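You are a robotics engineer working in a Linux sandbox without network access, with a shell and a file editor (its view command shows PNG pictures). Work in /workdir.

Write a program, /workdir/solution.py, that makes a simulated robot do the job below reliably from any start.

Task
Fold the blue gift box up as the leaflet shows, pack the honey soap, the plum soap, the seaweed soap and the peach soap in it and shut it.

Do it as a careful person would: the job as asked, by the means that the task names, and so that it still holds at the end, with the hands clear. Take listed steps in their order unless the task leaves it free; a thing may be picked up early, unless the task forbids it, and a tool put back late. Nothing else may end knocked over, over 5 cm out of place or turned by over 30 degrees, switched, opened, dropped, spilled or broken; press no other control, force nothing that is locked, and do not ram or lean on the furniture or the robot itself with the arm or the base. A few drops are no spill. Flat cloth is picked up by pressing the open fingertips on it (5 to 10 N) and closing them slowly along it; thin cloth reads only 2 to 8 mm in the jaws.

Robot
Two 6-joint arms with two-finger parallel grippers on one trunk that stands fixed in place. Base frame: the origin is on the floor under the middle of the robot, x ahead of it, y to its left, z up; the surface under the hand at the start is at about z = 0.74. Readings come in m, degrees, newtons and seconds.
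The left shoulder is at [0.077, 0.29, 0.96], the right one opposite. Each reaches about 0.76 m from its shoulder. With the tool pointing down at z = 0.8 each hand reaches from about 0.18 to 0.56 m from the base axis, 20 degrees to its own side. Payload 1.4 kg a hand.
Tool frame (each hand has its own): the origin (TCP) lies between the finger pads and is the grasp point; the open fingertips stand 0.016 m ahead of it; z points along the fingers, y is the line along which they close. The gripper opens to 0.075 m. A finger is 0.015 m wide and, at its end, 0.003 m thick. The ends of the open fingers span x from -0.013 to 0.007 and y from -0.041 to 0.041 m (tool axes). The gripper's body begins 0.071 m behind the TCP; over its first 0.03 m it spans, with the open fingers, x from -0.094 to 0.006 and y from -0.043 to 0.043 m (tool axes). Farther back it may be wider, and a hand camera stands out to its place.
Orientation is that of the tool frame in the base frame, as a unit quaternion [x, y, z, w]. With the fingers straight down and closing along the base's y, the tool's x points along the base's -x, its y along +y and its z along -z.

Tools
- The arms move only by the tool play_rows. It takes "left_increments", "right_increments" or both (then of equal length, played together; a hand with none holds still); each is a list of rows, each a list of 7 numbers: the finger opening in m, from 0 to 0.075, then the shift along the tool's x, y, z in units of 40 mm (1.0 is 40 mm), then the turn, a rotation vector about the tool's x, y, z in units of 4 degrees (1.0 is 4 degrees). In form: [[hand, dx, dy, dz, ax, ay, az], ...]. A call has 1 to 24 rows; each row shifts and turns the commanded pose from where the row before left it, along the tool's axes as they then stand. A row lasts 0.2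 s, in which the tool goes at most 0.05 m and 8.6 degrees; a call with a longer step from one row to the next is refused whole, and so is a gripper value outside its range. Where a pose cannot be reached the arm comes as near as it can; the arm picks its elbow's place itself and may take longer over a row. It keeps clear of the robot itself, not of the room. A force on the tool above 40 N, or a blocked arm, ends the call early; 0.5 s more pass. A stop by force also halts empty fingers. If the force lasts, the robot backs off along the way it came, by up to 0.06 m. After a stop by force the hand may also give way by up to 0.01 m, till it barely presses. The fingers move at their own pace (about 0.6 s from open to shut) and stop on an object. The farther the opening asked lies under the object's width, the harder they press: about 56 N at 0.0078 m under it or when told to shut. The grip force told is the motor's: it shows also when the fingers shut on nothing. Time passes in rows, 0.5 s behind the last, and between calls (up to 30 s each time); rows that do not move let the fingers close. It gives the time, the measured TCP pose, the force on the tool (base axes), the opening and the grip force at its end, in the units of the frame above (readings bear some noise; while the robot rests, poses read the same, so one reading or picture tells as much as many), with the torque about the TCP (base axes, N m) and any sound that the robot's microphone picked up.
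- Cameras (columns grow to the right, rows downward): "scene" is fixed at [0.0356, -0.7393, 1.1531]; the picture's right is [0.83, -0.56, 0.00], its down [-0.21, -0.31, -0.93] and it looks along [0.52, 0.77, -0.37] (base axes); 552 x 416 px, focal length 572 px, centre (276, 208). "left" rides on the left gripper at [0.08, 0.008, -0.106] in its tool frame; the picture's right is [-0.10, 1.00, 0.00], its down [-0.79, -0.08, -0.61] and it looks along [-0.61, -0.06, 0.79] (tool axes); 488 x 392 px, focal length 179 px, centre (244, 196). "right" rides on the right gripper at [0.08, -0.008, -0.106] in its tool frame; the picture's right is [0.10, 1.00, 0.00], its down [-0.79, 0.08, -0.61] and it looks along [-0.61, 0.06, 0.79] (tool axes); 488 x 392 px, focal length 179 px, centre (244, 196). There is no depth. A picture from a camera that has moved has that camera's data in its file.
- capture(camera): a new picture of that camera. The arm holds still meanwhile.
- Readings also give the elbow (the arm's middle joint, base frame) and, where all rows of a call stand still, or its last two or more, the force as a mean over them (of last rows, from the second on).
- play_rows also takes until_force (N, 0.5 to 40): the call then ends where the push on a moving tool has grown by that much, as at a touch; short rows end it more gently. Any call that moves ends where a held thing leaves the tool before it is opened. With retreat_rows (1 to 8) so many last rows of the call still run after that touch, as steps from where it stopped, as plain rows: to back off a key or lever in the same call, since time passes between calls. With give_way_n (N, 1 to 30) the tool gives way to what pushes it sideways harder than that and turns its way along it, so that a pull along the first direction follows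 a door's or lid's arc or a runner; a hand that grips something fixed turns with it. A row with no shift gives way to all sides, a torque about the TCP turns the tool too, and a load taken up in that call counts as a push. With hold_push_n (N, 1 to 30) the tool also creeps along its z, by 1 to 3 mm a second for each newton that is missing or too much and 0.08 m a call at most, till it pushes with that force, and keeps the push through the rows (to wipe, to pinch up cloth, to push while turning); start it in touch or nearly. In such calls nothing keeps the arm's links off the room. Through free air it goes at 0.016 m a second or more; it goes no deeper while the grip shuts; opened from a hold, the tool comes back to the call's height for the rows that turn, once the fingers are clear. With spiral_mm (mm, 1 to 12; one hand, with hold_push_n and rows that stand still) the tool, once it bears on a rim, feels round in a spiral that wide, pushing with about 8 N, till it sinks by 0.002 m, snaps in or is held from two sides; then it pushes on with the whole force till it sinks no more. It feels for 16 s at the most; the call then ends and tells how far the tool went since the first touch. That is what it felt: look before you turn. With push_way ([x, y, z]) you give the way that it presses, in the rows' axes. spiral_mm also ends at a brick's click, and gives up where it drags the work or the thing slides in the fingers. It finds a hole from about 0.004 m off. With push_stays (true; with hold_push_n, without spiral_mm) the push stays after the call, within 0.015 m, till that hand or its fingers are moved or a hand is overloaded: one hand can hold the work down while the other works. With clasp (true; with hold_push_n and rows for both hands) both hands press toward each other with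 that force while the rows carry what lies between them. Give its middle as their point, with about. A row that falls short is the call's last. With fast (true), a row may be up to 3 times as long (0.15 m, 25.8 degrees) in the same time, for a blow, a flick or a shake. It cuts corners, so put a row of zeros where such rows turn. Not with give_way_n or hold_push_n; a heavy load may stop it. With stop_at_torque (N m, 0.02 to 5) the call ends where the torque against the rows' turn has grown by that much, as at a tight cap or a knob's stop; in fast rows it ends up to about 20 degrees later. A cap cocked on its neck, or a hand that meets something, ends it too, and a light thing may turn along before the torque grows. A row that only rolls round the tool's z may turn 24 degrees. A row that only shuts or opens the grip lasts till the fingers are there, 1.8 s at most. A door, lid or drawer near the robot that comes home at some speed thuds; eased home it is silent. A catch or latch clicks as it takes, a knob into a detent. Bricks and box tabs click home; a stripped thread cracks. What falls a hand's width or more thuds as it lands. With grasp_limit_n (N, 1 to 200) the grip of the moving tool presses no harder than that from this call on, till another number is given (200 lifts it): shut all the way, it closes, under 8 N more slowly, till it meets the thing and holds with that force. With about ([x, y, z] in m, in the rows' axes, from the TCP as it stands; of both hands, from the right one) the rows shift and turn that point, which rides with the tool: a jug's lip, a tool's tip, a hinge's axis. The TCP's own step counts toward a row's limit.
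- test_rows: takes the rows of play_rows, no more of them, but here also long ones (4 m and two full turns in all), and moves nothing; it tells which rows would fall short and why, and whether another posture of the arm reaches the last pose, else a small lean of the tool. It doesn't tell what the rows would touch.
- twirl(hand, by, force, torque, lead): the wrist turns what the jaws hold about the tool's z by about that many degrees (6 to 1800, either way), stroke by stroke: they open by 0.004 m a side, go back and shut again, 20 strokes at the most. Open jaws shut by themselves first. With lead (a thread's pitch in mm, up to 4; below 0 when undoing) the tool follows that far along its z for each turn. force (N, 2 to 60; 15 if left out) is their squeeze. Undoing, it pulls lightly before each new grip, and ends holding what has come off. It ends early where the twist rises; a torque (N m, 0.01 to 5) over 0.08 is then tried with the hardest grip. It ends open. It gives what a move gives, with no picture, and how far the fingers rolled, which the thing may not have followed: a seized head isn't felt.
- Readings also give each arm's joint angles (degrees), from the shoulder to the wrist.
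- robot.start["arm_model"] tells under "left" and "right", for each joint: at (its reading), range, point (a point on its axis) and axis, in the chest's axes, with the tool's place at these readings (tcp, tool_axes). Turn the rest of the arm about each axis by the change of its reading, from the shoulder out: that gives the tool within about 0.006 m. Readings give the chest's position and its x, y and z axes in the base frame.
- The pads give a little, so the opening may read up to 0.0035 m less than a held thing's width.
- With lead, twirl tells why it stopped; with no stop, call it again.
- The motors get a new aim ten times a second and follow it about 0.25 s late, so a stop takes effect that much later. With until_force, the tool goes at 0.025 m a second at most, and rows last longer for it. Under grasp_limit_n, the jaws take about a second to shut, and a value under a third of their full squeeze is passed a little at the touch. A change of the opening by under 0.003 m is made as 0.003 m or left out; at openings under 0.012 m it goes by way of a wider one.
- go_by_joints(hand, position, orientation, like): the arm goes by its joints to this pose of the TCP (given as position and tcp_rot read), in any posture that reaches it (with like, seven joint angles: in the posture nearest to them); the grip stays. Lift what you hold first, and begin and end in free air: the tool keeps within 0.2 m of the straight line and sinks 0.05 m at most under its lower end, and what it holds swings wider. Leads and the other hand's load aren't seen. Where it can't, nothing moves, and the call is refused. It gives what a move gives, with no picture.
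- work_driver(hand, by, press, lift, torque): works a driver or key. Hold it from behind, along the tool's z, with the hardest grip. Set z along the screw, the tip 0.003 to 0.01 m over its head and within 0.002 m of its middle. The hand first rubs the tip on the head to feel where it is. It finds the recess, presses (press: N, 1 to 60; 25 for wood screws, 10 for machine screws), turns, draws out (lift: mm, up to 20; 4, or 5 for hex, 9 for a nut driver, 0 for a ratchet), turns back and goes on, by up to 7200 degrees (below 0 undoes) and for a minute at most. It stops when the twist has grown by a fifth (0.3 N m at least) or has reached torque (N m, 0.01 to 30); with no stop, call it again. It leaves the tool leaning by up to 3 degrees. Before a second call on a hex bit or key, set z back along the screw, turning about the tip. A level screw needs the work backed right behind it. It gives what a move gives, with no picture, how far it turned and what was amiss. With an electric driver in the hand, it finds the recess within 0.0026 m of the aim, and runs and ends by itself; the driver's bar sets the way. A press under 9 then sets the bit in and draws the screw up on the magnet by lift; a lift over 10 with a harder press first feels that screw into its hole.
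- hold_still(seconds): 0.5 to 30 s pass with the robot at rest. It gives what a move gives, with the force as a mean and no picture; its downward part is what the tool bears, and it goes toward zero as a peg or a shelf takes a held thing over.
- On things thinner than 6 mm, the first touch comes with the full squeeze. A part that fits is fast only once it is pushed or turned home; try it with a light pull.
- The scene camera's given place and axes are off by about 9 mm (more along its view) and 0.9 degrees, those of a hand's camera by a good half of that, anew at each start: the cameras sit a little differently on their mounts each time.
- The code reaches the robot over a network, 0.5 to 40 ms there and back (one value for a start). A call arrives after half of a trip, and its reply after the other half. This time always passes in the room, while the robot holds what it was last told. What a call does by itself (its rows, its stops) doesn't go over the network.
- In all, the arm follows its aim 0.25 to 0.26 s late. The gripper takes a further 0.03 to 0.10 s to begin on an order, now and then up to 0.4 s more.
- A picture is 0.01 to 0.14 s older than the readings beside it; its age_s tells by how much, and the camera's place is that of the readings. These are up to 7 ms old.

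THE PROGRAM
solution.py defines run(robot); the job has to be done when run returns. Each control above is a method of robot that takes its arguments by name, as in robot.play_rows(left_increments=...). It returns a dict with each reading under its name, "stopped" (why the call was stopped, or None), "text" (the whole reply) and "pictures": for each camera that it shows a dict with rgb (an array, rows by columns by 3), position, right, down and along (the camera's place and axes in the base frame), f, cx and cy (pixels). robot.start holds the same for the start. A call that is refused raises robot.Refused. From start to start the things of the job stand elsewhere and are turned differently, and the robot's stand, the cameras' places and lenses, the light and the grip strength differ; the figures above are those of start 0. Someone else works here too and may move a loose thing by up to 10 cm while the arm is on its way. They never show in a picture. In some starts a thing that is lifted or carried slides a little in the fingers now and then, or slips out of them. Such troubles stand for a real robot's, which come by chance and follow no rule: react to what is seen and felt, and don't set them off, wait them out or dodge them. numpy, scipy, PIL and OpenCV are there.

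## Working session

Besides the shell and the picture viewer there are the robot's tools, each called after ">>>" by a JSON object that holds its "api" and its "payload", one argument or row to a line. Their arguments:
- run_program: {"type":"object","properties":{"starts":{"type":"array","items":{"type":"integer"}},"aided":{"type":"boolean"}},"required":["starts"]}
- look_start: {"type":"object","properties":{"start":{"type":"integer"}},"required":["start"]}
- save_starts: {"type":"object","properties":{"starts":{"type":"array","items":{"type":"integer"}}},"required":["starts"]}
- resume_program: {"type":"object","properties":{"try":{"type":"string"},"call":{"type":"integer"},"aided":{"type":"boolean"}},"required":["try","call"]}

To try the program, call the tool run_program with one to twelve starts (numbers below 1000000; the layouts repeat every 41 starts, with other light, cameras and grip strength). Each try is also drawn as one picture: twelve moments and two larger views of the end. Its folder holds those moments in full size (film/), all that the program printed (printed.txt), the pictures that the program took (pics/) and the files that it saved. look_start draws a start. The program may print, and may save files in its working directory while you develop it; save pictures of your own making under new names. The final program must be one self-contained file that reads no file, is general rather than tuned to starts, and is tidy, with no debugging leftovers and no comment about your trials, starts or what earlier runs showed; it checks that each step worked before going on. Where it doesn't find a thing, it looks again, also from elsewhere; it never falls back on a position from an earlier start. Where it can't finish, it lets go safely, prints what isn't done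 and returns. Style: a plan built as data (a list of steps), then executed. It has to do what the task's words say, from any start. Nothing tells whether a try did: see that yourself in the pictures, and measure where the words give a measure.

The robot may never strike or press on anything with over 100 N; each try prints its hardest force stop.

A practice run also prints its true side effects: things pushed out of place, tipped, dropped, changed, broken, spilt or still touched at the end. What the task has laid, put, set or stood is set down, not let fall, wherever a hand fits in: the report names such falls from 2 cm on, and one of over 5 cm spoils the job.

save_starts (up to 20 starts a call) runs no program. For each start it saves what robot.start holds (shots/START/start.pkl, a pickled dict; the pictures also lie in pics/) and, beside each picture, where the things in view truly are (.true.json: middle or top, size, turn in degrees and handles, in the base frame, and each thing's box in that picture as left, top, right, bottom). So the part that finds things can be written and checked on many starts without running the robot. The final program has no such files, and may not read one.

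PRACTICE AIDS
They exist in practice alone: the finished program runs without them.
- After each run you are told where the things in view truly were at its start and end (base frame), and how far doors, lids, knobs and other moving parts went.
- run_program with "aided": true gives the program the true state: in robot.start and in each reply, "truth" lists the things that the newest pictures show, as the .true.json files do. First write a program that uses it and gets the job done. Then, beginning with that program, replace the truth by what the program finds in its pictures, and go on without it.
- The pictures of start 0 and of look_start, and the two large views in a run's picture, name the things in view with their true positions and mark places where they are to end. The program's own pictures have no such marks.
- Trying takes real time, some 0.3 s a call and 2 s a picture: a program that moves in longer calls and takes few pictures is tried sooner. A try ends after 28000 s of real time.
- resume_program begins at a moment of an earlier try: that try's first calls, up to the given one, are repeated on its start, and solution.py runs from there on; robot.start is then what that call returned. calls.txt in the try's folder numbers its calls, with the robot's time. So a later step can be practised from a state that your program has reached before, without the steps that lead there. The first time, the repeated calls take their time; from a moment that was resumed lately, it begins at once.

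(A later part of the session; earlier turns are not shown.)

```bash
cd /workdir; cat dev/core.py dev/model.py
```

```text
import math

import cv2
import numpy as np
from scipy.optimize import least_squares
from scipy.spatial.transform import Rotation


def vec(*a):
    return np.array(a, float)


def rot(axis, deg):
    x, y, z = np.asarray(axis, float) / np.linalg.norm(axis)
    k = np.array([[0, -z, y], [z, 0, -x], [-y, x, 0]])
    return np.eye(3) + sin(deg) * k + (1 - cos(deg)) * k @ k


def sin(deg):
    return math.sin(math.radians(deg))


def cos(deg):
    return math.cos(math.radians(deg))


def rx(deg):
    return rot((1, 0, 0), deg)


def ry(deg):
    return rot((0, 1, 0), deg)


def rz(deg):
    return rot((0, 0, 1), deg)


def rotvec(R):
    return Rotation.from_matrix(R).as_rotvec()


def turned(v):
    return Rotation.from_rotvec(v).as_matrix()


def wrap(deg):
    return (deg + 180) % 360 - 180


HANDS = ('left', 'right')
SIDE = {'left': 1, 'right': -1}
OTHER = {'left': 'right', 'right': 'left'}
DOWN = np.diag([-1.0, 1.0, -1.0])
TIP = vec(0.002, 0, 0.016)
JOINTS = [0, 1, 3, 4, 5, 6]
JOINT_STIFFNESS = vec(80, 80, 80, 11, 10, 10)


class Trouble(Exception):
    """A move or a step did not go as planned."""


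class Arm:
    """Kinematics of one arm."""

    def __init__(self, model, chest, chest_axes):
        self.at = np.array(model['at'])[JOINTS]
        self.range = np.array(model['range'])[JOINTS]
        self.point = np.array(model['point'])[JOINTS] @ chest_axes + chest
        self.axis = np.array(model['axis'])[JOINTS] @ chest_axes
        self.axis /= np.linalg.norm(self.axis, axis=1)[:, None]
        self.tcp = np.array(model['tcp']) @ chest_axes + chest
        self.axes = Rotation.from_matrix((np.array(model['tool_axes']) @ chest_axes).T).as_matrix()

    def forward(self, q):
        R, t, points, axes = np.eye(3), np.zeros(3), [], []
        for point, axis, angle in zip(self.point, self.axis, q - self.at):
            points.append(R @ point + t)
            axes.append(R @ axis)
            turn = rot(axis, angle)
            t = t + R @ (point - turn @ point)
            R = R @ turn
        return R @ self.tcp + t, R @ self.axes, np.array(points), np.array(axes)

    def inverse(self, p, R, q):
        for _ in range(60):
            at, axes_at, points, axes = self.forward(q)
            error = np.r_[p - at, 0.2 * rotvec(R @ axes_at.T)]
            if np.linalg.norm(error) < 5e-5:
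                break
            J = np.r_[np.cross(axes, at - points).T, 0.2 * axes.T]
            step = np.degrees(np.linalg.solve(J.T @ J + 1e-4 * np.eye(6), J.T @ error))
            q = np.clip(q + step * min(1, 15 / abs(step).max()), self.range[:, 0], self.range[:, 1])
        return q, np.linalg.norm(error)


class Way:
    """A waypoint: the tool's point `at` goes to p, turned as R, with that opening, pushing with `push`."""

    def __init__(self, p, R, grip=0.0, at=TIP, push=(0, 0, 0)):
        self.p, self.R, self.grip = np.array(p, float), R, grip
        self.at, self.push = np.array(at, float), np.array(push, float)

    def but(self, shift=(0, 0, 0), **changes):
        return Way(**{**vars(self), 'p': self.p + shift, **changes})

    def toward(self, end, part):
        p = self.p + self.R @ (end.at - self.at)
        return Way(p + part * (end.p - p), self.R @ turned(part * rotvec(self.R.T @ end.R)),
                   end.grip, end.at, self.push + part * (end.push - self.push))


class Rig:
    """Moves both hands through waypoints and keeps track of what they were told."""

    def __init__(self, robot):
        self.robot, self.last = robot, robot.start
        chest, axes = np.array(self.last['chest position']), np.array(self.last['chest axes'])
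        self.arm = {h: Arm(self.last['arm_model'][h], chest, axes) for h in HANDS}
        self.told, self.way, self.q = {}, {}, {}
        for hand in HANDS:
            self.sync(hand, min(0.075, self.opening(hand)))

    def pose(self, hand):
        return np.array(self.last[hand + '_position']), Rotation.from_quat(self.last[hand + '_tcp_rot']).as_matrix()

    def joints(self, hand):
        return np.array(self.last[hand + '_joint angles'])[JOINTS]

    def opening(self, hand):
        return self.last[hand + '_grip_width']

    def point(self, hand):
        p, R = self.pose(hand)
        return p + R @ self.way[hand].at

    def sync(self, hand, grip):
        p, R = self.told[hand] = self.pose(hand)
        self.q[hand] = self.joints(hand)
        self.way[hand] = Way(p + R @ TIP, R, grip)

    def aim(self, hand, way):
        """The pose to ask for, so that the soft joints push as the waypoint says."""
        arm, p = self.arm[hand], way.p - way.R @ way.at
        q, error = arm.inverse(p, way.R, self.q[hand])
        if error > 1e-3:
            raise Trouble('the %s hand cannot reach %s' % (hand, way.p.round(3)))
        self.q[hand] = q
        if not way.push.any():
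            return p, way.R
        a, A, points, axes = arm.forward(q)
        b, B = arm.forward(q + np.degrees(np.cross(axes, way.p - points) @ way.push / JOINT_STIFFNESS))[:2]
        return p + b - a, B @ A.T @ way.R

    def push(self, hand):
        """The force of the tool, from how far its joints trail their aim."""
        arm, q = self.arm[hand], self.joints(hand)
        a, A, points, axes = arm.forward(q)
        (p, R), (told_p, told_R) = self.pose(hand), self.told[hand]
        lag = np.radians(arm.inverse(a + told_p - p, told_R @ R.T @ A, q)[0] - q)
        weight = vec(1, 1, 1, 4, 4, 4)
        levers = np.cross(axes, a + A @ self.way[hand].at - points)
        return np.linalg.lstsq(levers * weight[:, None], weight * JOINT_STIFFNESS * lag, rcond=None)[0]

    def move(self, ways, step=0.03, turn=8, newton=3.0, **options):
        """Plays lists of waypoints, by hand, side by side. step, turn and newton limit the change per row."""
        ways = {h: w if isinstance(w, list) else [w] for h, w in ways.items()}
        told, now, rows = dict(self.told), dict(self.way), {h: [] for h in ways}
        for k in range(max(map(len, ways.values()))):
            ends = {h: w[min(k, len(w) - 1)] for h, w in ways.items()}
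            count = 1
            for h, end in ends.items():
                start = now[h].toward(end, 0)
                count = max(count, np.linalg.norm(end.p - start.p) / step, np.linalg.norm(end.push - start.push) / newton,
                            np.degrees(np.linalg.norm(rotvec(start.R.T @ end.R))) / turn)
            count = math.ceil(count - 1e-6)
            for i in range(1, count + 1):
                aims = {h: self.aim(h, now[h].toward(end, i / count)) for h, end in ends.items()}
                parts = math.ceil(max(max(np.linalg.norm(p - told[h][0]) / 0.048, 1,
                                          np.degrees(np.linalg.norm(rotvec(told[h][1].T @ R))) / 8.4)
                                      for h, (p, R) in aims.items()))
                for h, (p, R) in aims.items():
                    shift, spin, axes = (p - told[h][0]) / parts, rotvec(told[h][1].T @ R) / parts, told[h][1]
                    for _ in range(parts):
                        rows[h].append([float(ends[h].grip), *(axes.T @ shift / 0.04), *(np.degrees(spin) / 4)])
                        axes = axes @ turned(spin)
                    told[h] = p, R
            now.update(ends)
        self.told, self.way = told, now
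        for i in range(0, len(next(iter(rows.values()))), 24):
            self.last = self.robot.play_rows(**{h + '_increments': r[i:i + 24] for h, r in rows.items()}, **options)
            if self.last['stopped'] or 'out of reach' in self.last['text']:
                for h in ways:
                    self.sync(h, now[h].grip)
                raise Trouble('a move ended early: %s' % (self.last['stopped'] or 'out of reach'))


# The box. Its frame: origin under the middle of the base, x toward the lid, y along the creases of the long walls.
BOARD = 0.749
CARD = 0.002
DEPTH, WIDTH, WALL = 0.056, 0.096, 0.06
MIRROR = np.diag([1.0, -1.0, 1.0])


def both_sides(half):
    return half + [(x, -y) for x, y in reversed(half)]


def make_panels():
    """name: (parent, a point of its crease, the way from the crease into the panel, outline), all as the blank lies flat."""
    panels = {
        'base': (None, (0, 0), (1, 0), both_sides([(-0.056, 0.096), (0.056, 0.096)])),
        'front': ('base', (-0.056, 0), (-1, 0), both_sides([(-0.1156, 0.0935), (-0.056, 0.0935)])),
        'back': ('base', (0.056, 0), (1, 0), both_sides([(0.056, 0.0935), (0.116, 0.0935)])),
        'lid': ('back', (0.116, 0), (1, 0), both_sides([(0.116, 0.0878), (0.2257, 0.0878)])),
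        'tuck': ('lid', (0.2257, 0), (1, 0), both_sides([(0.2257, 0.085), (0.279, 0.07)])),
    }
    for side, s in SIDE.items():
        for name, parent, y, outline in (
                ('outer', 'base', 0.096, [(-0.056, 0.096), (-0.056, 0.156), (0.056, 0.156), (0.056, 0.096)]),
                ('top', side + ' outer', 0.156, [(-0.056, 0.156), (-0.056, 0.1606), (0.056, 0.1606), (0.056, 0.156)]),
                ('inner', side + ' top', 0.1606, [(-0.053, 0.1606), (-0.053, 0.2195), (0.053, 0.2195), (0.053, 0.1606)]),
                ('front ear', 'front', 0.0935, [(-0.058, 0.0935), (-0.06, 0.1425), (-0.1, 0.1425), (-0.113, 0.12), (-0.115, 0.0935)]),
                ('back ear', 'back', 0.0935, [(0.058, 0.0935), (0.06, 0.1425), (0.1, 0.1425), (0.113, 0.12), (0.115, 0.0935)]),
                ('wing', 'lid', 0.0878, [(0.12, 0.0878), (0.135, 0.125), (0.15, 0.135), (0.195, 0.135), (0.21, 0.125), (0.222, 0.0878)])):
            panels[side + ' ' + name] = (parent, (0, s * y), (0, s), [(a, s * b) for a, b in outline])
    return panels


PANELS = make_panels()


def panel_frames(folds):
    """Where each panel stands in the box's frame, as (R, t), with the creases folded by these angles."""
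    frames = {}
    for name, (parent, crease, outward, _) in PANELS.items():
        if parent is None:
            frames[name] = np.eye(3), np.zeros(3)
            continue
        R, t = frames[parent]
        point, turn = vec(*crease, CARD / 2), rot((outward[1], -outward[0], 0), folds.get(name, 0))
        frames[name] = R @ turn, t + R @ (point - turn @ point)
    return frames
```

```bash
cd /workdir; cat dev/steps.py dev/x_pry.py dev/devtail.py dev/mk.py
```

```text
def lean(out=0, forward=0, yaw=0):
    """A left hand's turn: its body leans outward, its tip points forward, its slanted flank is turned inward."""
    return ry(-forward) @ rx(-out) @ rz(-yaw) @ DOWN


FORWARD, INWARD, UP = vec(1, 0, 0), vec(0, -1, 0), vec(0, 0, 1)


class Job:
    def __init__(self, robot):
        self.rig = Rig(robot)
        self.origin, self.axes, self.folds = vec(0, 0, 0), np.eye(3), {}

    def way(self, hand, p, R, grip=0.0, at=TIP, push=(0, 0, 0)):
        """A waypoint in the box's frame, given as for the left hand and mirrored for the right."""
        M = np.eye(3) if hand == 'left' else MIRROR
        return Way(self.origin + self.axes @ M @ p, self.axes @ M @ R @ M, grip, M @ at, self.axes @ M @ push)

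    def local(self, p):
        return (p - self.origin) @ self.axes

    def move(self, hand, ways, **options):
        self.rig.move({hand: ways}, **options)

    def locate(self, tag='', cams=('scene',), **expected):
        self.folds.update({k.replace('_', ' '): v for k, v in expected.items()})
        if self.rig.robot.T is None: return
        angles(self, tag, cams)
        b = self.rig.robot.T['box']
        self.origin, self.axes = vec(*b['centre'][:2], BOARD), rz(b['yaw'] + 90)


def press(job, hand, p, R, force=18, side=(0, 0)):
    spot = job.way(hand, (*p, CARD), R)
    job.move(hand, [spot.but(0.07 * UP - 0.04 * spot.R[:, 2]), spot.but(0.015 * UP)])
    job.move(hand, [spot, job.way(hand, (*p, CARD), R, push=(*side, -force))], step=0.005)


def back_off(job, hand, by=0.07, up=0.03):
    now = job.rig.way[hand].but(push=(0, 0, 0))
    job.move(hand, [now, now.but(up * UP - by * now.R[:, 2])], newton=6)


def park(job, hand):
    job.move(hand, job.way(hand, (-0.06, 0.23, 0.13), lean(20, 10, 30)))


def swing(job, hand, crease, inward, angle, radius, R, along=0.0, across=0.0, grip=0.0, at=TIP, normal=UP):
    """The waypoint at a flap's face, pushing toward its crease (along) and onto its face (across)."""
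    radial = -cos(angle) * inward + sin(angle) * normal
    tangent = sin(angle) * inward + cos(angle) * normal
    return job.way(hand, crease + radius * radial, R, grip, at, across * tangent - along * radial)


def pry(job, hand, crease, inward, radius, grips, top=50):
    """Lifts a flat flap by friction on its edge."""
    rig = job.rig
    for R, force in grips * 4:
        at = min((vec(x, y, 0.016) for x in (-0.003, 0.007) for y in (-0.003, 0.003)), key=lambda c: R @ c @ (UP - 0.5 * inward))

        def flat(gap, z, forward, down):
            return job.way(hand, crease - (radius + gap) * inward + z * UP, R, 0, at, forward * inward - down * UP)

        def reach():
            return np.linalg.norm(rig.point(hand) - job.way(hand, crease, R).p)

        job.move(hand, [flat(0.02, 0.05, 0, 0), flat(0.015, 0.012, 0, 0)])
        job.move(hand, [flat(0.015, 0, 0, 0), flat(0.015, 0, 0, 5), flat(-0.01, -0.003, 1, 5), flat(0, 0, force, 3)], step=0.005)
        start = reach(); out = [round((start - radius) * 1000)]
        for angles_ in ((2, 4, 6, 8), (10, 12, 14, 16), (18, 20, 22, 24, 26, 28), range(32, top + 1, 4)):
            if reach() < max(start, radius - 0.002) - 0.009:
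                break
            job.move(hand, [swing(job, hand, crease, inward, a, radius, R, force, 1.5, at=at) for a in angles_], newton=2)
            out.append(round((reach() - radius) * 1000))
        held = reach() > start - 0.009 and len(out) == 5
        print('   pry', out, held)
        angle = top if held else 25
        job.move(hand, [swing(job, hand, crease, inward, a, radius + d, R, at=at) for a, d in ((angle, 0.005), (angle - 10, 0.025))])
        if held:
            return
    raise Trouble('a flap would not lift')


def drag(job):
    if job.rig.robot.T is None: return
    job.locate()
    ways = {h: job.way(h, (0.02, 0.075, CARD), lean(22)) for h in HANDS}
    shift = vec(0.39 - 0.027, 0.04, BOARD) - job.origin
    job.rig.move({h: w.but(0.015 * UP) for h, w in ways.items()})
    job.rig.move({h: [w, w.but(push=(0, 0, -5))] for h, w in ways.items()}, step=0.005)
    job.rig.move({h: [w.but(shift, push=(-2.5, 0, -5)), w.but(shift, push=(0, 0, -3)), w.but(shift + 0.06 * UP)] for h, w in ways.items()}, step=0.01)
    job.locate()


def pry_wing(job):
    park(job, 'right')
    press(job, 'left', (0.16, 0.03), lean(30, 25, 30), side=(0, -2))
    pry(job, 'right', vec(0.16, 0.0878, 0), INWARD, 0.047, [(lean(-5, 20), 4.5), (lean(-12, 8, -45), 4.5)])
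    job.locate(right_wing=20)
    back_off(job, 'left')


def raise_back(job):
    hand = 'right'
    press(job, 'left', (-0.01, 0.06), lean(38, 10, 60))
    R = lean(47, 10, 0)
    job.move(hand, [job.way(hand, p, R) for p in ((0.145, 0.17, 0.04), (0.145, 0.155, 0.01))])
    job.move(hand, [job.way(hand, (0.145, y, 0), R, push=(0, 0, -f)) for y, f in ((0.155, 0), (0.15, 2), (0.1, 2))], step=0.008)
    show(job, hand); job.locate('under')
    for angle in (15, 30, 60, 90):
        R = lean(55, np.interp(angle, (0, 90), (10, -5)))
        job.move(hand, swing(job, hand, vec(DEPTH, np.interp(angle, (15, 40), (0.095, 0.075)), 0), -FORWARD, angle, np.interp(angle, (15, 60), (0.089, 0.075)), R, 0, 1.5), step=0.015)
        show(job, hand); job.locate(angle, back=angle)
    job.move(hand, [swing(job, hand, vec(DEPTH, 0.075, 0), -FORWARD, a, 0.075, R) for a in (65, 40)])
    job.locate('rel', back=46)


def flatten_back(job):
    hand = 'right'
    back_off(job, 'left')
    press(job, 'left', (0.0, 0.17), lean(30, 0, 20)); job.folds['back'] = 0
    R = lean(50, -5)
    def arc(angles_, f):
        job.move(hand, [swing(job, hand, vec(DEPTH, 0.072, 0), -FORWARD, a, np.interp(a, (60, 100), (0.075, 0.055)), R, 0, f) for a in angles_], step=0.015)
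        show(job, hand)
    arc((60, 80, 100, 120, 135), 2); job.locate(135)
    for top in (150, 165, 180):
        arc(range(top - 45, top + 1, 15), 2.5); job.locate(top)
        arc(range(top - 15, 59, -15), 0); job.locate('rel')
    back_off(job, hand)


PLAN = [('drag', drag), ('pry wing', pry_wing), ('raise back', raise_back), ('flatten back', flatten_back)]
def trial(job, hand, crease, inward, radius, R, force, top):
    rig = job.rig
    at = min((vec(x, y, 0.016) for x in (-0.003, 0.007) for y in (-0.003, 0.003)), key=lambda c: R @ c @ (UP - 0.5 * inward))
    def flat(gap, z, forward, down): return job.way(hand, crease - (radius + gap) * inward + z * UP, R, 0, at, forward * inward - down * UP)
    def reach(): return np.linalg.norm(rig.point(hand) - job.way(hand, crease, R).p)
    try:
        job.move(hand, [flat(0.02, 0.03, 0, 0), flat(0.015, 0.012, 0, 0)])
        job.move(hand, [flat(0.015, 0, 0, 0), flat(0.015, 0, 0, 5), flat(-0.01, -0.003, 1, 5), flat(0, 0, force, 3)], step=0.005)
        start = reach(); out = 0
        if start > radius - 0.009:
            for angles_ in ((2, 4, 6), range(8, top + 1, 2)):
                out += 1
                job.move(hand, [swing(job, hand, crease, inward, a, radius, R, force, 1.0, at=at) for a in angles_], newton=2)
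                if reach() < start - 0.009: break
            else: out = 9
        job.move(hand, [swing(job, hand, crease, inward, top, radius + d, R, at=at) for d in (0.005, 0.02)])
        return out
    except Trouble as e:
        job.move(hand, rig.way[hand].but(0.03 * UP, push=(0, 0, 0))); return 'x'
def stats(job, crease, inward, radius, top, variants):
    for v in variants:
        print('  ', v, [[trial(job, 'right', crease, inward, radius, lean(*v), f, top) for _ in range(2)] for f in (4.5, 7.5)])
    job.locate(); back_off(job, 'left'); back_off(job, 'right', 0.03, 0.05)
def t_front(job):
    job.locate(); park(job, 'right')
    press(job, 'left', (0.0, -0.04), lean(48, 0, 20), side=(-2, 0))
    stats(job, vec(-0.056, 0.05, 0), FORWARD, 0.0596, 12, [(28, -5, 90), (28, -12, 90), (15, -10, 135), (15, -18, 135), (5, -16, 155), (12, -6, 90), (28, -14, 60)])
    park(job, 'left'); park(job, 'right')
def t_drag(job):
    if job.rig.robot.T is None: return
    if job.origin[0] < 0.38: return
    ways = {h: job.way(h, (0.02, 0.075, CARD), lean(22)) for h in HANDS}
    shift = vec(0.37 - 0.021 - job.origin[0], 0, 0)
    job.rig.move({h: [w.but(0.06 * UP), w.but(0.015 * UP)] for h, w in ways.items()})
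    job.rig.move({h: [w, w.but(push=(0, 0, -5))] for h, w in ways.items()}, step=0.005)
    job.rig.move({h: [w.but(shift, push=(-2.5, 0, -5)), w.but(shift, push=(0, 0, -3)), w.but(shift + 0.06 * UP)] for h, w in ways.items()}, step=0.01)
    job.locate()
SIDEV = [(-5, 20, 0), (-12, 20, 0), (3, 25, 0), (-15, 5, -80), (-22, 10, -80), (-16, 20, -80), (-14, 12, -45), (-15, 15, 40)]
def t_wing(job):
    park(job, 'right')
    press(job, 'left', (0.16, 0.03), lean(35, 20, 30), side=(0, -2))
    stats(job, vec(0.16, 0.0878, 0), INWARD, 0.047, 12, SIDEV)
def t_side(job):
    park(job, 'right')
    press(job, 'left', (0.0, 0.0), lean(38, 0, 30), side=(0, -2))
    stats(job, vec(0.0, 0.158, 0), INWARD, 0.0615, 24, SIDEV)
PLAN = [('front', t_front), ('drag', t_drag), ('wing', t_wing), ('side', t_side)]

# ---------------------------------------------------------------- development only
import builtins, pickle, base64, traceback
np.set_printoptions(precision=4, suppress=True, linewidth=200)
_LOG = open('log.txt', 'w')
def print(*a, **k): builtins.print(*a, file=_LOG, flush=True)
class Proxy:
    def __init__(s, r, n): s._r = r; s.n = n; s.start = r.start; s.Refused = r.Refused; s.T = {}; s.note(r.start)
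    def note(s, rep):
        for t in rep.get('truth', []) or []: s.T[t['name'].replace('blue gift ', '').replace('box ', '')] = t
        for l in rep['text'].split('\n'):
            if not l.startswith(('t:', 'left_', 'right_', 'chest', 'taken', 'left joints allow', 'right joints allow', 'every row')): print('   NOTE', s.n, l[:150])
    def __getattr__(s, k):
        def call(**a):
            rep = getattr(s._r, k)(**a); s.n += 1; s.note(rep); return rep
        return call
def show(job, h, tag=''):
    g = job.rig; w = g.way[h]
    print(' t%.0f' % g.last['t'], tag, h[0], (job.local(w.p) * 1000).round(), 'err', ((g.point(h) - w.p) * 1000).round(), 'F', g.push(h).round(1), 'g%.1f' % (g.opening(h) * 1000))
def angles(job, tag='', cams=('scene',)):
    for c in cams: job.rig.robot.capture(camera=c)
    T = job.rig.robot.T; short = lambda k: ''.join(w[0] for w in k.split())
    print('  #%d' % job.rig.robot.n, tag, ' '.join('%s=%.0f' % (short(k), t['now']) for k, t in sorted(T.items()) if 'now' in t and abs(t['now']) > 1), T['box']['centre'], T['box']['yaw'], T['box']['tilt'] or '')
def plain(o):
    if isinstance(o, Way): return ('Way', plain(vars(o)))
    if isinstance(o, dict): return {k: plain(v) for k, v in o.items()}
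    if isinstance(o, np.ndarray): return ('arr', o.tolist())
    if isinstance(o, (list, tuple)): return (type(o).__name__, [plain(v) for v in o])
    if isinstance(o, np.generic): return o.item()
    return o
def unplain(o):
    if isinstance(o, dict): return {k: unplain(v) for k, v in o.items()}
    if isinstance(o, tuple): return Way(**unplain(o[1])) if o[0] == 'Way' else np.array(o[1]) if o[0] == 'arr' else {'list': list, 'tuple': tuple}[o[0]](unplain(v) for v in o[1])
    return o
def run(robot):
    st = unplain(pickle.loads(base64.b64decode(STATE))) if STATE else None
    r = Proxy(robot, st['n'] if st else 0)
    if st: r.start = {**st['last'], 'arm_model': st['model'], 'pictures': {}}; r.T = st['T']
    job = Job(r); g = job.rig; states = {}; first = 0
    if st: g.told, g.way, g.q = st['rig']; vars(job).update(st['job']); first = st['k']
    for k, (name, action, *args) in enumerate(PLAN):
        if k < first: continue
        if k >= STOP: break
        keep = {a: b for a, b in g.last.items() if a not in ('pictures', 'truth', 'arm_model')}
        states[k] = plain(dict(n=r.n, k=k, last=keep, model=r.start['arm_model'], T=r.T, rig=(g.told, g.way, g.q), job={a: b for a, b in vars(job).items() if a not in ('rig', 'shots')}))
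        pickle.dump(states, open('states.pkl', 'wb'))
        print('STEP', k, name, '#%d' % r.n)
        try: action(job, *args)
        except Exception as e:
            print('FAILED', repr(e)); print(''.join(traceback.format_exc().splitlines(True)[1:-1]) if not isinstance(e, Trouble) else [(f.name, f.line[:70]) for f in traceback.extract_tb(e.__traceback__)[1:-1]][:2]); angles(job, 'end', ('scene', 'left', 'right')); return
    else: k += 1
    keep = {a: b for a, b in g.last.items() if a not in ('pictures', 'truth', 'arm_model')}
    states[k] = plain(dict(n=r.n, k=k, last=keep, model=r.start['arm_model'], T=r.T, rig=(g.told, g.way, g.q), job={a: b for a, b in vars(job).items() if a not in ('rig', 'shots')}))
    pickle.dump(states, open('states.pkl', 'wb'))
"""mk.py [try step] [stop=N]: builds the development solution.py"""
import sys, glob, pickle, base64, os
a = [x for x in sys.argv[1:] if '=' not in x]; kw = dict(x.split('=') for x in sys.argv[1:] if '=' in x)
state = ''
if a:
    d = sorted(glob.glob('/workdir/runs/*'))[-1] if a[0] == 'last' else sorted(glob.glob('/workdir/runs/%s*' % a[0]))[0]
    st = pickle.load(open(d + '/states.pkl', 'rb'))[int(a[1])]; state = base64.b64encode(pickle.dumps(st)).decode()
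    print('resume', os.path.basename(d), 'call', st['n'])
parts = kw.get('parts', 'core,model,steps').split(',')
src = '\n'.join(open('/workdir/dev/%s.py' % p).read() for p in parts + ['devtail']) + '\nSTATE = %r\nSTOP = %s\n' % (state, kw.get('stop', 99))
compile(src, 's', 'exec'); open('/workdir/solution.py', 'w').write(src)
```

View /workdir/start0/pics/000_scene.png

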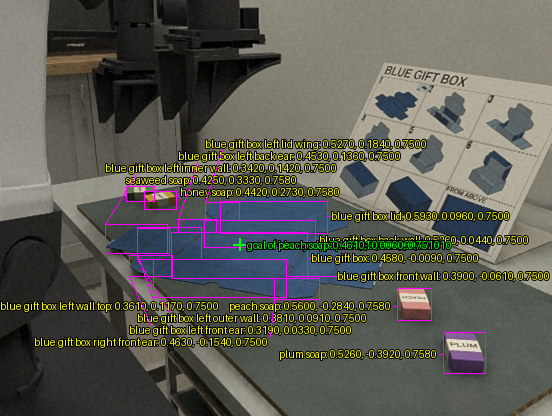

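```bash
cd /workdir; cat dev/dry.py dev/des.py dev/sheet.py dev/log; ls shots | head -40; cat shots/1/pics/*scene*.true.json | python3 -m json.tool | head -150
```

```text
"""dry.py [first step] [last step] : follows the waypoints ideally and reports tight spots"""
import sys, pickle; sys.path.insert(0, '/workdir/dev')
import numpy as np
from fitcoll import frames, gap, stack, centres
SP = np.load('/workdir/dev/spheres.npy'); SP[SP[:, 0] == 3, 4] += .006
kw = dict(x.split('=') for x in sys.argv[1:] if '=' in x); a = [int(x) for x in sys.argv[1:] if '=' not in x]
exec('\n'.join(open('/workdir/dev/%s.py' % p).read() for p in ['core', 'model', 'steps'] + ([kw['x_']] if 'x_' in kw else [])))
import cv2
def cloud(g, h):
    P = []; N = []
    for s in (1, -1):
        for d in np.linspace(0.022, .087, 8):
            for x in np.linspace(.007, -.003 - 1.045 * d, 6):
                for y in (g / 2, g / 2 + .003 + .27 * d * (1 - .5 * (.007 - x) / .1)): P.append((x, s * y, .016 - d)); N.append('finger')
    for x in np.linspace(-.094, .006, 6):
        for y in np.linspace(-.047, .047, 7):
            for z in (-.071, -.1): P.append((x, y, z)); N.append('palm')
    for x in (-.014, .014):
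        for y in (-.014, .014):
            for z in (-.014, .014): P.append((.085 + x, y + .008 * SIDE[h], -.11 + z)); N.append('cam')
    for x in np.linspace(0, .08, 6): P.append((x, 0, -.105)); N.append('rod')
    return np.array(P), N
def panel_dist(P, folds):
    out = {}
    for n, (R, t) in panel_frames(folds).items():
        L = (P - t) @ R; poly = (np.array(PANELS[n][3]) * 1000).astype(np.float32)
        d = np.array([max(0, -cv2.pointPolygonTest(poly, (float(x * 1000), float(y * 1000)), True)) for x, y in L[:, :2]]) / 1000
        out[n] = np.hypot(d, L[:, 2] - .001)
    return out
class Dry(Rig):
    def move(s, ways, **k):
        ways = {h: w if isinstance(w, list) else [w] for h, w in ways.items()}; bad = {}
        def note(key, v, lim):
            if v < lim: bad[key] = min(bad.get(key, 999), round(v))
        for k in range(max(map(len, ways.values()))):
            ends = {h: w[min(k, len(w) - 1)] for h, w in ways.items()}
            for f in (.25, .5, .75, 1):
                now = {h: s.way[h].toward(ends[h], f) if h in ends else s.way[h] for h in HANDS}; F = {}
                for h, w in now.items():
                    q, e = s.arm[h].inverse(w.p - w.R @ w.at, w.R, s.q[h]); s.q[h] = q; F[h] = stack([frames(h, q)])
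                    if h not in ends: continue
                    r = s.arm[h].range; m = np.minimum(q - r[:, 0], r[:, 1] - q)
                    note(h[0] + ' IK', -e * 1000, -1); note('%s J%d' % (h[0], m.argmin() + 1), m.min(), 10)
                    P, N = cloud(w.grip, h); P = (P - w.at) @ w.R.T + w.p; C = centres(F[h], SP)[0][SP[:, 0] < 3]
                    rad = np.r_[np.zeros(len(P)), SP[SP[:, 0] < 3, 4]]; P = np.r_[P, C]; N = N + ['wrist'] * len(C)
                    z = (P[:, 2] - rad - BOARD) * 1000; z[np.array(N) == 'finger'] += 22; note(h[0] + ' low ' + N[z.argmin()], z.min(), 25)
                    note(h[0] + ' near', (P[:, 0] - rad)[P[:, 2] < .88].min() * 1000 if (P[:, 2] < .88).any() else 999, 175)
                    for n, d in panel_dist((P - job.origin) @ job.axes, job.folds).items():
                        d = (d - rad) * 1000; i = d.argmin()
                        if panel_frames(job.folds)[n][0][2, 2] < .99: note('%s %s/%s' % (h[0], N[i], n), d[i], 8)
                note('GAP', gap(F['left'], F['right'], SP)[0] * 1000, 25)
            s.way.update(ends)
        if bad and a[0] <= K: f = sys._getframe(1); f = f.f_back if f.f_code.co_name == 'move' else f; print('   ', f.f_code.co_name, f.f_lineno - OFF, bad)
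    def point(s, h): return s.way[h].p
    def push(s, h): return s.way[h].push
    def opening(s, h): return s.way[h].grip if h in s.way else .075
OFF = sum(open('/workdir/dev/%s.py' % p).read().count('\n') + 1 for p in ('core', 'model'))
class R: start = pickle.load(open('/workdir/shots/0/start.pkl', 'rb')); T = None
Rig = Dry
def show(*a, **k): pass
def angles(*a, **k): pass
job = Job(R()); job.origin = vec(float(kw.get('x', .39)), float(kw.get('y', 0)), BOARD); job.axes = rz(float(kw.get('yaw', 0))); a += [0, 99][len(a):]
for K, (name, action, *args) in enumerate(PLAN):
    if K > a[1]: break
    if K >= a[0]: print(K, name)
    action(job, *args)
import sys; sys.path.insert(0,'/workdir/dev')
from kin import *
from fitcoll import frames,gap,stack
S=np.load('/workdir/dev/spheres.npy'); S[S[:,0]==3,4]+=.006
TIP=V(.002,0,.016)
def two(pl,RL,pr,RR,al=TIP,ar=TIP):
    ql,el,ml=ik('left',pl-RL@al,RL); qr,er,mr=ik('right',pr-RR@ar,RR)
    if max(el,er)>1e-3: return -1,-1,-1
    return round(float(gap(stack([frames('left',ql)]),stack([frames('right',qr)]),S)[0])*1000),round(ml),round(mr)
import sys,glob,os
from PIL import Image, ImageDraw
import numpy as np
# usage: sheet.py run|last pattern[,pattern] cols scale [crop] 
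r=sys.argv[1]
r=sorted(glob.glob('/workdir/runs/*'))[-1] if r=='last' else sorted(glob.glob(f'/workdir/runs/{r}*'))[0]
fs=[]
for p in sys.argv[2].split(','):
    sl=None
    if '@' in p: p,sl=p.split('@')
    f=sorted(glob.glob(f'{r}/pics/*{p}*.png'),key=lambda x:int(os.path.basename(x).split('_')[0]))
    if sl: f=eval(f'f[{sl}]'); f=[f] if isinstance(f,str) else f
    fs+=f
cols=int(sys.argv[3]); sc=float(sys.argv[4])
crop=eval(sys.argv[5]) if len(sys.argv)>5 else None
ims=[]
for f in fs:
    m=Image.open(f).convert('RGB')
    if crop: m=m.crop(crop)
    m=Image.fromarray((255*(np.array(m)/255.)**0.75).astype('uint8'))
    m=m.resize((int(m.width*sc),int(m.height*sc)),Image.LANCZOS); ImageDraw.Draw(m).text((3,3),os.path.basename(f)[:-4],fill=(255,0,0)); ims.append(m)
w=max(m.width for m in ims);h=max(m.height for m in ims)
W=Image.new('RGB',(w*cols,h*((len(ims)+cols-1)//cols)))
for i,m in enumerate(ims): W.paste(m,(w*(i%cols),h*(i//cols)))
W.save('/workdir/v/a.png'); print(W.size,len(ims))
#!/bin/bash
cd /workdir; for d in $(ls -d runs/* | tail -${1:-1}); do [ -n "$1" ] && echo "== $d"; cat $d/log.txt; done
0
1
10
11
12
13
14
15
16
17
18
19
2
20
21
22
23
24
25
26
27
28
29
3
4
5
6
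7
8
9
{
    "time_s": 0.0,
    "things": [
        {
            "name": "blue gift box",
            "centre": [
                0.444,
                0.04,
                0.75
            ],
            "size": [
                0.191,
                0.112,
                0.002
            ],
            "yaw": -90.0,
            "tilt": 0,
            "foot_top_z": [
                0.749,
                0.751
            ],
            "box": [
                205,
                247,
                316,
                306
            ]
        },
        {
            "name": "honey soap",
            "centre": [
                0.33,
                0.335,
                0.758
            ],
            "size": [
                0.054,
                0.036,
                0.018
            ],
            "yaw": -41.0,
            "tilt": 0,
            "foot_top_z": [
                0.749,
                0.767
            ],
            "box": [
                129,
                214,
                162,
                231
            ]
        },
        {
            "name": "blue gift box inside",
            "top": [
                0.448,
                0.04,
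                0.751
            ],
            "size": [
                0.152,
                0.086
            ],
            "yaw": -90.0
        },
        {
            "name": "plum soap",
            "centre": [
                0.526,
                -0.326,
                0.758
            ],
            "size": [
                0.054,
                0.036,
                0.018
            ],
            "yaw": 73.0,
            "tilt": 0,
            "foot_top_z": [
                0.749,
                0.767
            ],
            "box": [
                428,
                358,
                479,
                401
            ]
        },
        {
            "name": "seaweed soap",
            "centre": [
                0.388,
                0.405,
                0.758
            ],
            "size": [
                0.054,
                0.036,
                0.018
            ],
            "yaw": 166.0,
            "tilt": 0,
            "foot_top_z": [
                0.749,
                0.767
            ],
            "box": [
                152,
                202,
                178,
                216
            ]
        },
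        {
            "name": "peach soap",
            "centre": [
                0.44,
                -0.282,
                0.758
            ],
            "size": [
                0.054,
                0.036,
                0.018
            ],
            "yaw": 54.0,
            "tilt": 0,
            "foot_top_z": [
                0.749,
                0.767
            ],
            "box": [
                348,
                356,
                383,
                399
            ]
        },
        {
            "name": "blue gift box left front ear",
            "centre": [
                0.36,
                0.158,
                0.75
            ],
            "handles": [
                [
```

>>> {"api": "run_program", "payload": {
  "starts": [1,23],
  "aided": true
}}

```text
start 1: the program ran to its end; ended at 478 s after 288 calls; force stops 0; side effects: none; picture: runs/027_start1/film.png
truly, at the start (base frame, m): blue gift box middle [0.444, 0.04, 0.75], turned -90.0 degrees; honey soap middle [0.33, 0.335, 0.758], turned -41.0 degrees; blue gift box inside top [0.448, 0.04, 0.751], turned -90.0 degrees; plum soap middle [0.526, -0.326, 0.758], turned 73.0 degrees; seaweed soap middle [0.388, 0.405, 0.758], turned 166.0 degrees; peach soap middle [0.44, -0.282, 0.758], turned 54.0 degrees; blue gift box left front ear middle [0.36, 0.158, 0.75], turned to -0.0 degrees (shut 90.0, open 0.0); blue gift box left wall top middle [0.444, 0.198, 0.75], turned to -0.0 degrees (shut 90.0, open 0.0); blue gift box left inner wall middle [0.444, 0.23, 0.75], turned to -0.0 degrees (shut 90.0, open 0.0); blue gift box left outer wall middle [0.444, 0.166, 0.75], turned to 0.0 degrees (shut 90.0, open 0.0); blue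 gift box front wall middle [0.358, 0.04, 0.75], turned to 0.0 degrees (shut 90.0, open 0.0); blue gift box right front ear middle [0.36, -0.078, 0.75], turned to -0.0 degrees (shut 90.0, open 0.0); blue gift box left back ear middle [0.528, 0.158, 0.75], turned to 0.0 degrees (shut 90.0, open 0.0); blue gift box right outer wall middle [0.444, -0.086, 0.75], turned to 0.0 degrees (shut 90.0, open 0.0); blue gift box back wall middle [0.53, 0.04, 0.75], turned to -0.0 degrees (shut 90.0, open 0.0); blue gift box right wall top middle [0.444, -0.118, 0.75], turned to -0.0 degrees (shut 90.0, open 0.0)
truly, at the end (base frame, m): blue gift box middle [0.382, 0.038, 0.75], turned -90.0 degrees; honey soap middle [0.33, 0.335, 0.758], turned -41.0 degrees; blue gift box inside top [0.386, 0.038, 0.751], turned -90.0 degrees; plum soap middle [0.526, -0.326, 0.758], turned 73.0 degrees; seaweed soap middle [0.388, 0.405, 0.758], turned 166.0 degrees; peach soap middle [0.44, -0.282, 0.758], turned 54.0 degrees; blue gift box right lid wing middle [0.554, -0.073, 0.75], turned to 0.9 degrees (shut 90.0, open 0.0); blue gift box right back ear middle [0.466, -0.081, 0.75], turned to 0.0 degrees (shut 90.0, open 0.0); blue gift box left lid wing middle [0.555, 0.147, 0.75], turned to 0.2 degrees (shut 90.0, open 0.0); blue gift box left back ear middle [0.467, 0.155, 0.75], turned to 0.2 degrees (shut 90.0, open 0.0); gift box work board middle [0.528, 0.04, 0.744], turned -90.0 degrees; blue gift box lid middle [0.553, 0.037, 0.75], turned to 0.0 degrees (shut 90.0, open 0.0); blue gift box back wall middle [0.468, 0.037, 0.75], turned to -0.0 degrees (shut 90.0, open 0.0); blue gift box right wall top middle [0.381, -0.121, 0.75], turned to -0.0 degrees (shut 90.0, open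 0.0); blue gift box right outer wall middle [0.381, -0.088, 0.75], turned to 0.0 degrees (shut 90.0, open 0.0); blue gift box right inner wall middle [0.381, -0.153, 0.75], turned to -0.0 degrees (shut 90.0, open 0.0)
truly, parts that move: blue gift box left front ear turns from 90 (shut) to 0 (open) degrees: -0 at the start, -0 to 0.1 on the way, 0.1 at the end; blue gift box left wall top turns from 90 (shut) to 0 (open) degrees: -0 at the start, -0 to -0 on the way, -0 at the end; blue gift box left inner wall turns from 90 (shut) to 0 (open) degrees: -0 at the start, -0 to -0 on the way, -0 at the end; blue gift box left outer wall turns from 90 (shut) to 0 (open) degrees: 0 at the start, 0 to 0 on the way, 0 at the end; blue gift box front wall turns from 90 (shut) to 0 (open) degrees: 0 at the start, 0 to 8.2 on the way, 0.1 at the end; blue gift box right front ear turns from 90 (shut) to 0 (open) degrees: -0 at the start, -0 to -0 on the way, 0 at the end; blue gift box left back ear turns from 90 (shut) to 0 (open) degrees: 0 at the start, 0 to 0.2 on the way, 0.2 at the end; blue gift box right outer wall turns from 90 (shut) to 0 (open) degrees: 0 at the start, 0 to 0 on the way, 0 at the end

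start 23: the program ran to its end; ended at 749 s after 429 calls; force stops 0; side effects: none; picture: runs/027_start23/film.png
truly, at the start (base frame, m): blue gift box middle [0.444, -0.01, 0.75], turned -90.0 degrees; honey soap middle [0.576, 0.369, 0.758], turned -109.0 degrees; blue gift box inside top [0.448, -0.01, 0.751], turned -90.0 degrees; plum soap middle [0.37, -0.324, 0.758], turned -51.0 degrees; seaweed soap middle [0.493, 0.327, 0.758], turned 129.0 degrees; peach soap middle [0.5, -0.272, 0.758], turned 41.0 degrees; blue gift box right front ear middle [0.36, -0.128, 0.75], turned to -0.0 degrees (shut 90.0, open 0.0); blue gift box front wall middle [0.358, -0.01, 0.75], turned to 0.0 degrees (shut 90.0, open 0.0); blue gift box right outer wall middle [0.444, -0.136, 0.75], turned to 0.0 degrees (shut 90.0, open 0.0); blue gift box right wall top middle [0.444, -0.168, 0.75], turned to -0.0 degrees (shut 90.0, open 0.0); blue gift box left front ear middle [0.36, 0.108, 0.75], turned to -0.0 degrees (shut 90.0, open 0.0); blue gift box right inner wall middle [0.444, -0.2, 0.75], turned to -0.0 degrees (shut 90.0, open 0.0); blue gift box left outer wall middle [0.444, 0.116, 0.75], turned to 0.0 degrees (shut 90.0, open 0.0); blue gift box right back ear middle [0.528, -0.128, 0.75], turned to 0.0 degrees (shut 90.0, open 0.0); blue gift box back wall middle [0.53, -0.01, 0.75], turned to -0.0 degrees (shut 90.0, open 0.0); gift box work board middle [0.528, -0.01, 0.744], turned -90.0 degrees
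truly, at the end (base frame, m): blue gift box middle [0.397, -0.017, 0.75], turned -89.0 degrees; honey soap middle [0.577, 0.368, 0.758], turned -109.0 degrees; blue gift box inside top [0.401, -0.017, 0.751], turned -89.0 degrees; plum soap middle [0.371, -0.325, 0.758], turned -51.0 degrees; seaweed soap middle [0.494, 0.326, 0.758], turned 129.0 degrees; peach soap middle [0.501, -0.273, 0.758], turned 41.0 degrees; blue gift box left outer wall middle [0.396, 0.109, 0.75], turned to 0.0 degrees (shut 90.0, open 0.0); blue gift box right inner wall middle [0.4, -0.207, 0.75], turned to -0.4 degrees (shut 90.0, open 0.0); blue gift box front wall middle [0.312, -0.018, 0.75], turned to 0.0 degrees (shut 90.0, open 0.0); blue gift box back wall middle [0.483, -0.016, 0.75], turned to -0.0 degrees (shut 90.0, open 0.0); blue gift box left front ear middle [0.311, 0.1, 0.75], turned to 0.0 degrees (shut 90.0, open 0.0); blue gift box left wall top middle [0.395, 0.141, 0.75], turned to -0.0 degrees (shut 90.0, open 0.0); blue gift box right wall top middle [0.399, -0.175, 0.75], turned to -0.4 degrees (shut 90.0, open 0.0); blue gift box left back ear middle [0.48, 0.102, 0.75], turned to 0.1 degrees (shut 90.0, open 0.0); blue gift box right outer wall middle [0.399, -0.143, 0.75], turned to 0.4 degrees (shut 90.0, open 0.0); blue gift box left inner wall middle [0.395, 0.173, 0.75], turned to -0.0 degrees (shut 90.0, open 0.0)
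truly, parts that move: blue gift box right front ear turns from 90 (shut) to 0 (open) degrees: -0 at the start, -0 to -0 on the way, 0 at the end; blue gift box front wall turns from 90 (shut) to 0 (open) degrees: 0 at the start, 0 to 6.3 on the way, 0 at the end; blue gift box right outer wall turns from 90 (shut) to 0 (open) degrees: 0 at the start, 0 to 3.7 on the way, 0.4 at the end; blue gift box right wall top turns from 90 (shut) to 0 (open) degrees: -0 at the start, -0.4 to 11.3 on the way, -0.4 at the end; blue gift box left front ear turns from 90 (shut) to 0 (open) degrees: -0 at the start, -0 to -0 on the way, 0 at the end; blue gift box right inner wall turns from 90 (shut) to 0 (open) degrees: -0 at the start, -0.4 to 11.8 on the way, -0.4 at the end; blue gift box left outer wall turns from 90 (shut) to 0 (open) degrees: 0 at the start, 0 to 0 on the way, 0 at the end; blue gift box right back ear turns from 90 (shut) to 0 (open) degrees: 0 at the start, 0 to 0.1 on the way, 0.1 at the end
```

```bash
cd /workdir; dev/log 2 | cut -c1-220
```

```text
== runs/027_start1
STEP 0 front #0
  #1   [0.444, 0.04, 0.75] -90.0 
   (28, -5, 90) [[9, 9], [9, 9]]
   (28, -12, 90) [[9, 9], [9, 9]]
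   (15, -10, 135) [[2, 9], [9, 9]]
   (15, -18, 135) [[2, 2], [9, 9]]
   (5, -16, 155) [[2, 9], [9, 9]]
   (12, -6, 90) [[9, 9], [9, 9]]
   (28, -14, 60) [[1, 1], [1, 1]]
  #141   [0.445, 0.04, 0.75] -90.0 
STEP 1 drag #145
  #149   [0.379, 0.041, 0.75] -91.0 
STEP 2 wing #149
   (-5, 20, 0) [[1, 1], [1, 1]]
   (-12, 20, 0) [[1, 1], [1, 1]]
   (3, 25, 0) [[1, 1], [1, 1]]
   (-15, 5, -80) [[2, 1], [2, 1]]
   (-22, 10, -80) [[1, 2], [2, 1]]
   (-16, 20, -80) [[1, 9], [9, 9]]
   (-14, 12, -45) [[2, 9], [9, 2]]
   (-15, 15, 40) [['x', 'x'], ['x', 'x']]
  #284   [0.382, 0.037, 0.75] -90.0 
FAILED Trouble('the right hand cannot reach [ 0.531 -0.106  0.843]')
[('t_wing', 'stats(job, vec(0.16, 0.0878, 0), INWARD, 0.047, 12, SIDEV)'), ('stats', "job.locate(); back_off(job, 'left'); back_off(job, 'right', 0.03, 0.05")]
  #288 end  [0.382, 0.038, 0.75] -90.0 
== runs/027_start23
STEP 0 front #0
  #1   [0.444, -0.01, 0.75] -90.0 
   (28, -5, 90) [[2, 9], [2, 9]]
   (28, -12, 90) [[1, 1], [1, 1]]
   (15, -10, 135) [[9, 9], [9, 9]]
   (15, -18, 135) [[1, 1], [1, 1]]
   (5, -16, 155) [[1, 1], [2, 1]]
   (12, -6, 90) [[1, 1], [1, 1]]
   (28, -14, 60) [[1, 2], [1, 1]]
  #127   [0.445, -0.011, 0.75] -90.0 
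STEP 1 drag #131
  #135   [0.393, -0.011, 0.75] -90.0 
STEP 2 wing #135
   (-5, 20, 0) [[1, 1], [1, 1]]
   (-12, 20, 0) [[1, 1], [1, 1]]
   (3, 25, 0) [[1, 1], [1, 1]]
   (-15, 5, -80) [[1, 2], [2, 2]]
   (-22, 10, -80) [[1, 1], [1, 1]]
   (-16, 20, -80) [[2, 2], [9, 9]]
   (-14, 12, -45) [[1, 2], [0, 0]]
   (-15, 15, 40) [[2, 9], [2, 9]]
  #277   [0.396, -0.016, 0.75] -89.0 
STEP 3 side #279
   (-5, 20, 0) [[9, 9], [9, 9]]
   (-12, 20, 0) [[2, 2], [1, 9]]
   (3, 25, 0) [[9, 9], [9, 9]]
   (-15, 5, -80) [[9, 1], [9, 1]]
   (-22, 10, -80) [[1, 1], [1, 1]]
   (-16, 20, -80) [[1, 1], [1, 1]]
   (-14, 12, -45) [[1, 1], [9, 9]]
   (-15, 15, 40) [[1, 1], [1, 9]]
  #427   [0.397, -0.017, 0.75] -89.0 
```

```bash
cd /workdir; ls -la --time-style=full-iso runs/027_start1 runs/027_start23 runs/026_start1 | cut -c30-; head -5 runs/027_start1/calls.txt; ls -la --time-style=full-iso runs/027_start1/pics | head -8 | cut -c30-; ls -la --time-style=full-iso runs/027_start23/pics | head -8| cut -c30-
```

```text
4096 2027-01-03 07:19:37.017493237 +0000 .
4096 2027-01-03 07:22:39.169499895 +0000 ..
 296 1970-01-01 00:00:00.000000000 +0000 calls.txt
4096 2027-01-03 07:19:37.009493237 +0000 film
2200 1970-01-01 00:00:00.000000000 +0000 film.png
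 405 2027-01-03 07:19:09.249492222 +0000 log.txt
4096 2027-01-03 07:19:09.245169430 +0000 pics
   0 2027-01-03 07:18:21.514425795 +0000 printed.txt
9970 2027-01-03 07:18:21.230022262 +0000 solution.py
9308 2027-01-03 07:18:37.404756498 +0000 states.pkl



4096 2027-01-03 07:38:50.705535404 +0000 .
4096 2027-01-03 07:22:39.169499895 +0000 ..
6149 1970-01-01 00:00:00.000000000 +0000 calls.txt
4096 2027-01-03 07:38:50.677535403 +0000 film
8295 1970-01-01 00:00:00.000000000 +0000 film.png
 978 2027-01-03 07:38:32.517534739 +0000 log.txt
4096 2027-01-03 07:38:32.514239983 +0000 pics
   0 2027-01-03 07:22:39.447013201 +0000 printed.txt
2927 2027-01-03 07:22:39.176817087 +0000 solution.py
9229 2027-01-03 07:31:00.311679997 +0000 states.pkl



4096 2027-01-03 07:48:43.285557062 +0000 .
4096 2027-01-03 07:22:39.169499895 +0000 ..
9259 1970-01-01 00:00:00.000000000 +0000 calls.txt
4096 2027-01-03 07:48:43.189557059 +0000 film
9318 1970-01-01 00:00:00.000000000 +0000 film.png
1030 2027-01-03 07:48:17.021556102 +0000 log.txt
4096 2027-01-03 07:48:17.017258324 +0000 pics
   0 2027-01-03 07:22:39.093712572 +0000 printed.txt
2927 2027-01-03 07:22:38.824055048 +0000 solution.py
2494 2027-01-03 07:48:20.792418559 +0000 states.pkl
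1 0.0 s capture
2 2.0 s play_rows
3 4.7 s play_rows
4 7.3 s play_rows
5 9.6 s play_rows

96 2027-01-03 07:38:32.514239983 +0000 .
96 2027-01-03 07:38:50.705535404 +0000 ..
00 1970-01-01 00:00:00.000000000 +0000 000_left.json
69 1970-01-01 00:00:00.000000000 +0000 000_left.png
98 1970-01-01 00:00:00.000000000 +0000 000_right.json
48 1970-01-01 00:00:00.000000000 +0000 000_right.png
98 1970-01-01 00:00:00.000000000 +0000 000_scene.json

96 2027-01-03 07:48:17.017258324 +0000 .
96 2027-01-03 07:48:43.285557062 +0000 ..
98 1970-01-01 00:00:00.000000000 +0000 000_left.json
18 1970-01-01 00:00:00.000000000 +0000 000_left.png
97 1970-01-01 00:00:00.000000000 +0000 000_right.json
25 1970-01-01 00:00:00.000000000 +0000 000_right.png
00 1970-01-01 00:00:00.000000000 +0000 000_scene.json
```

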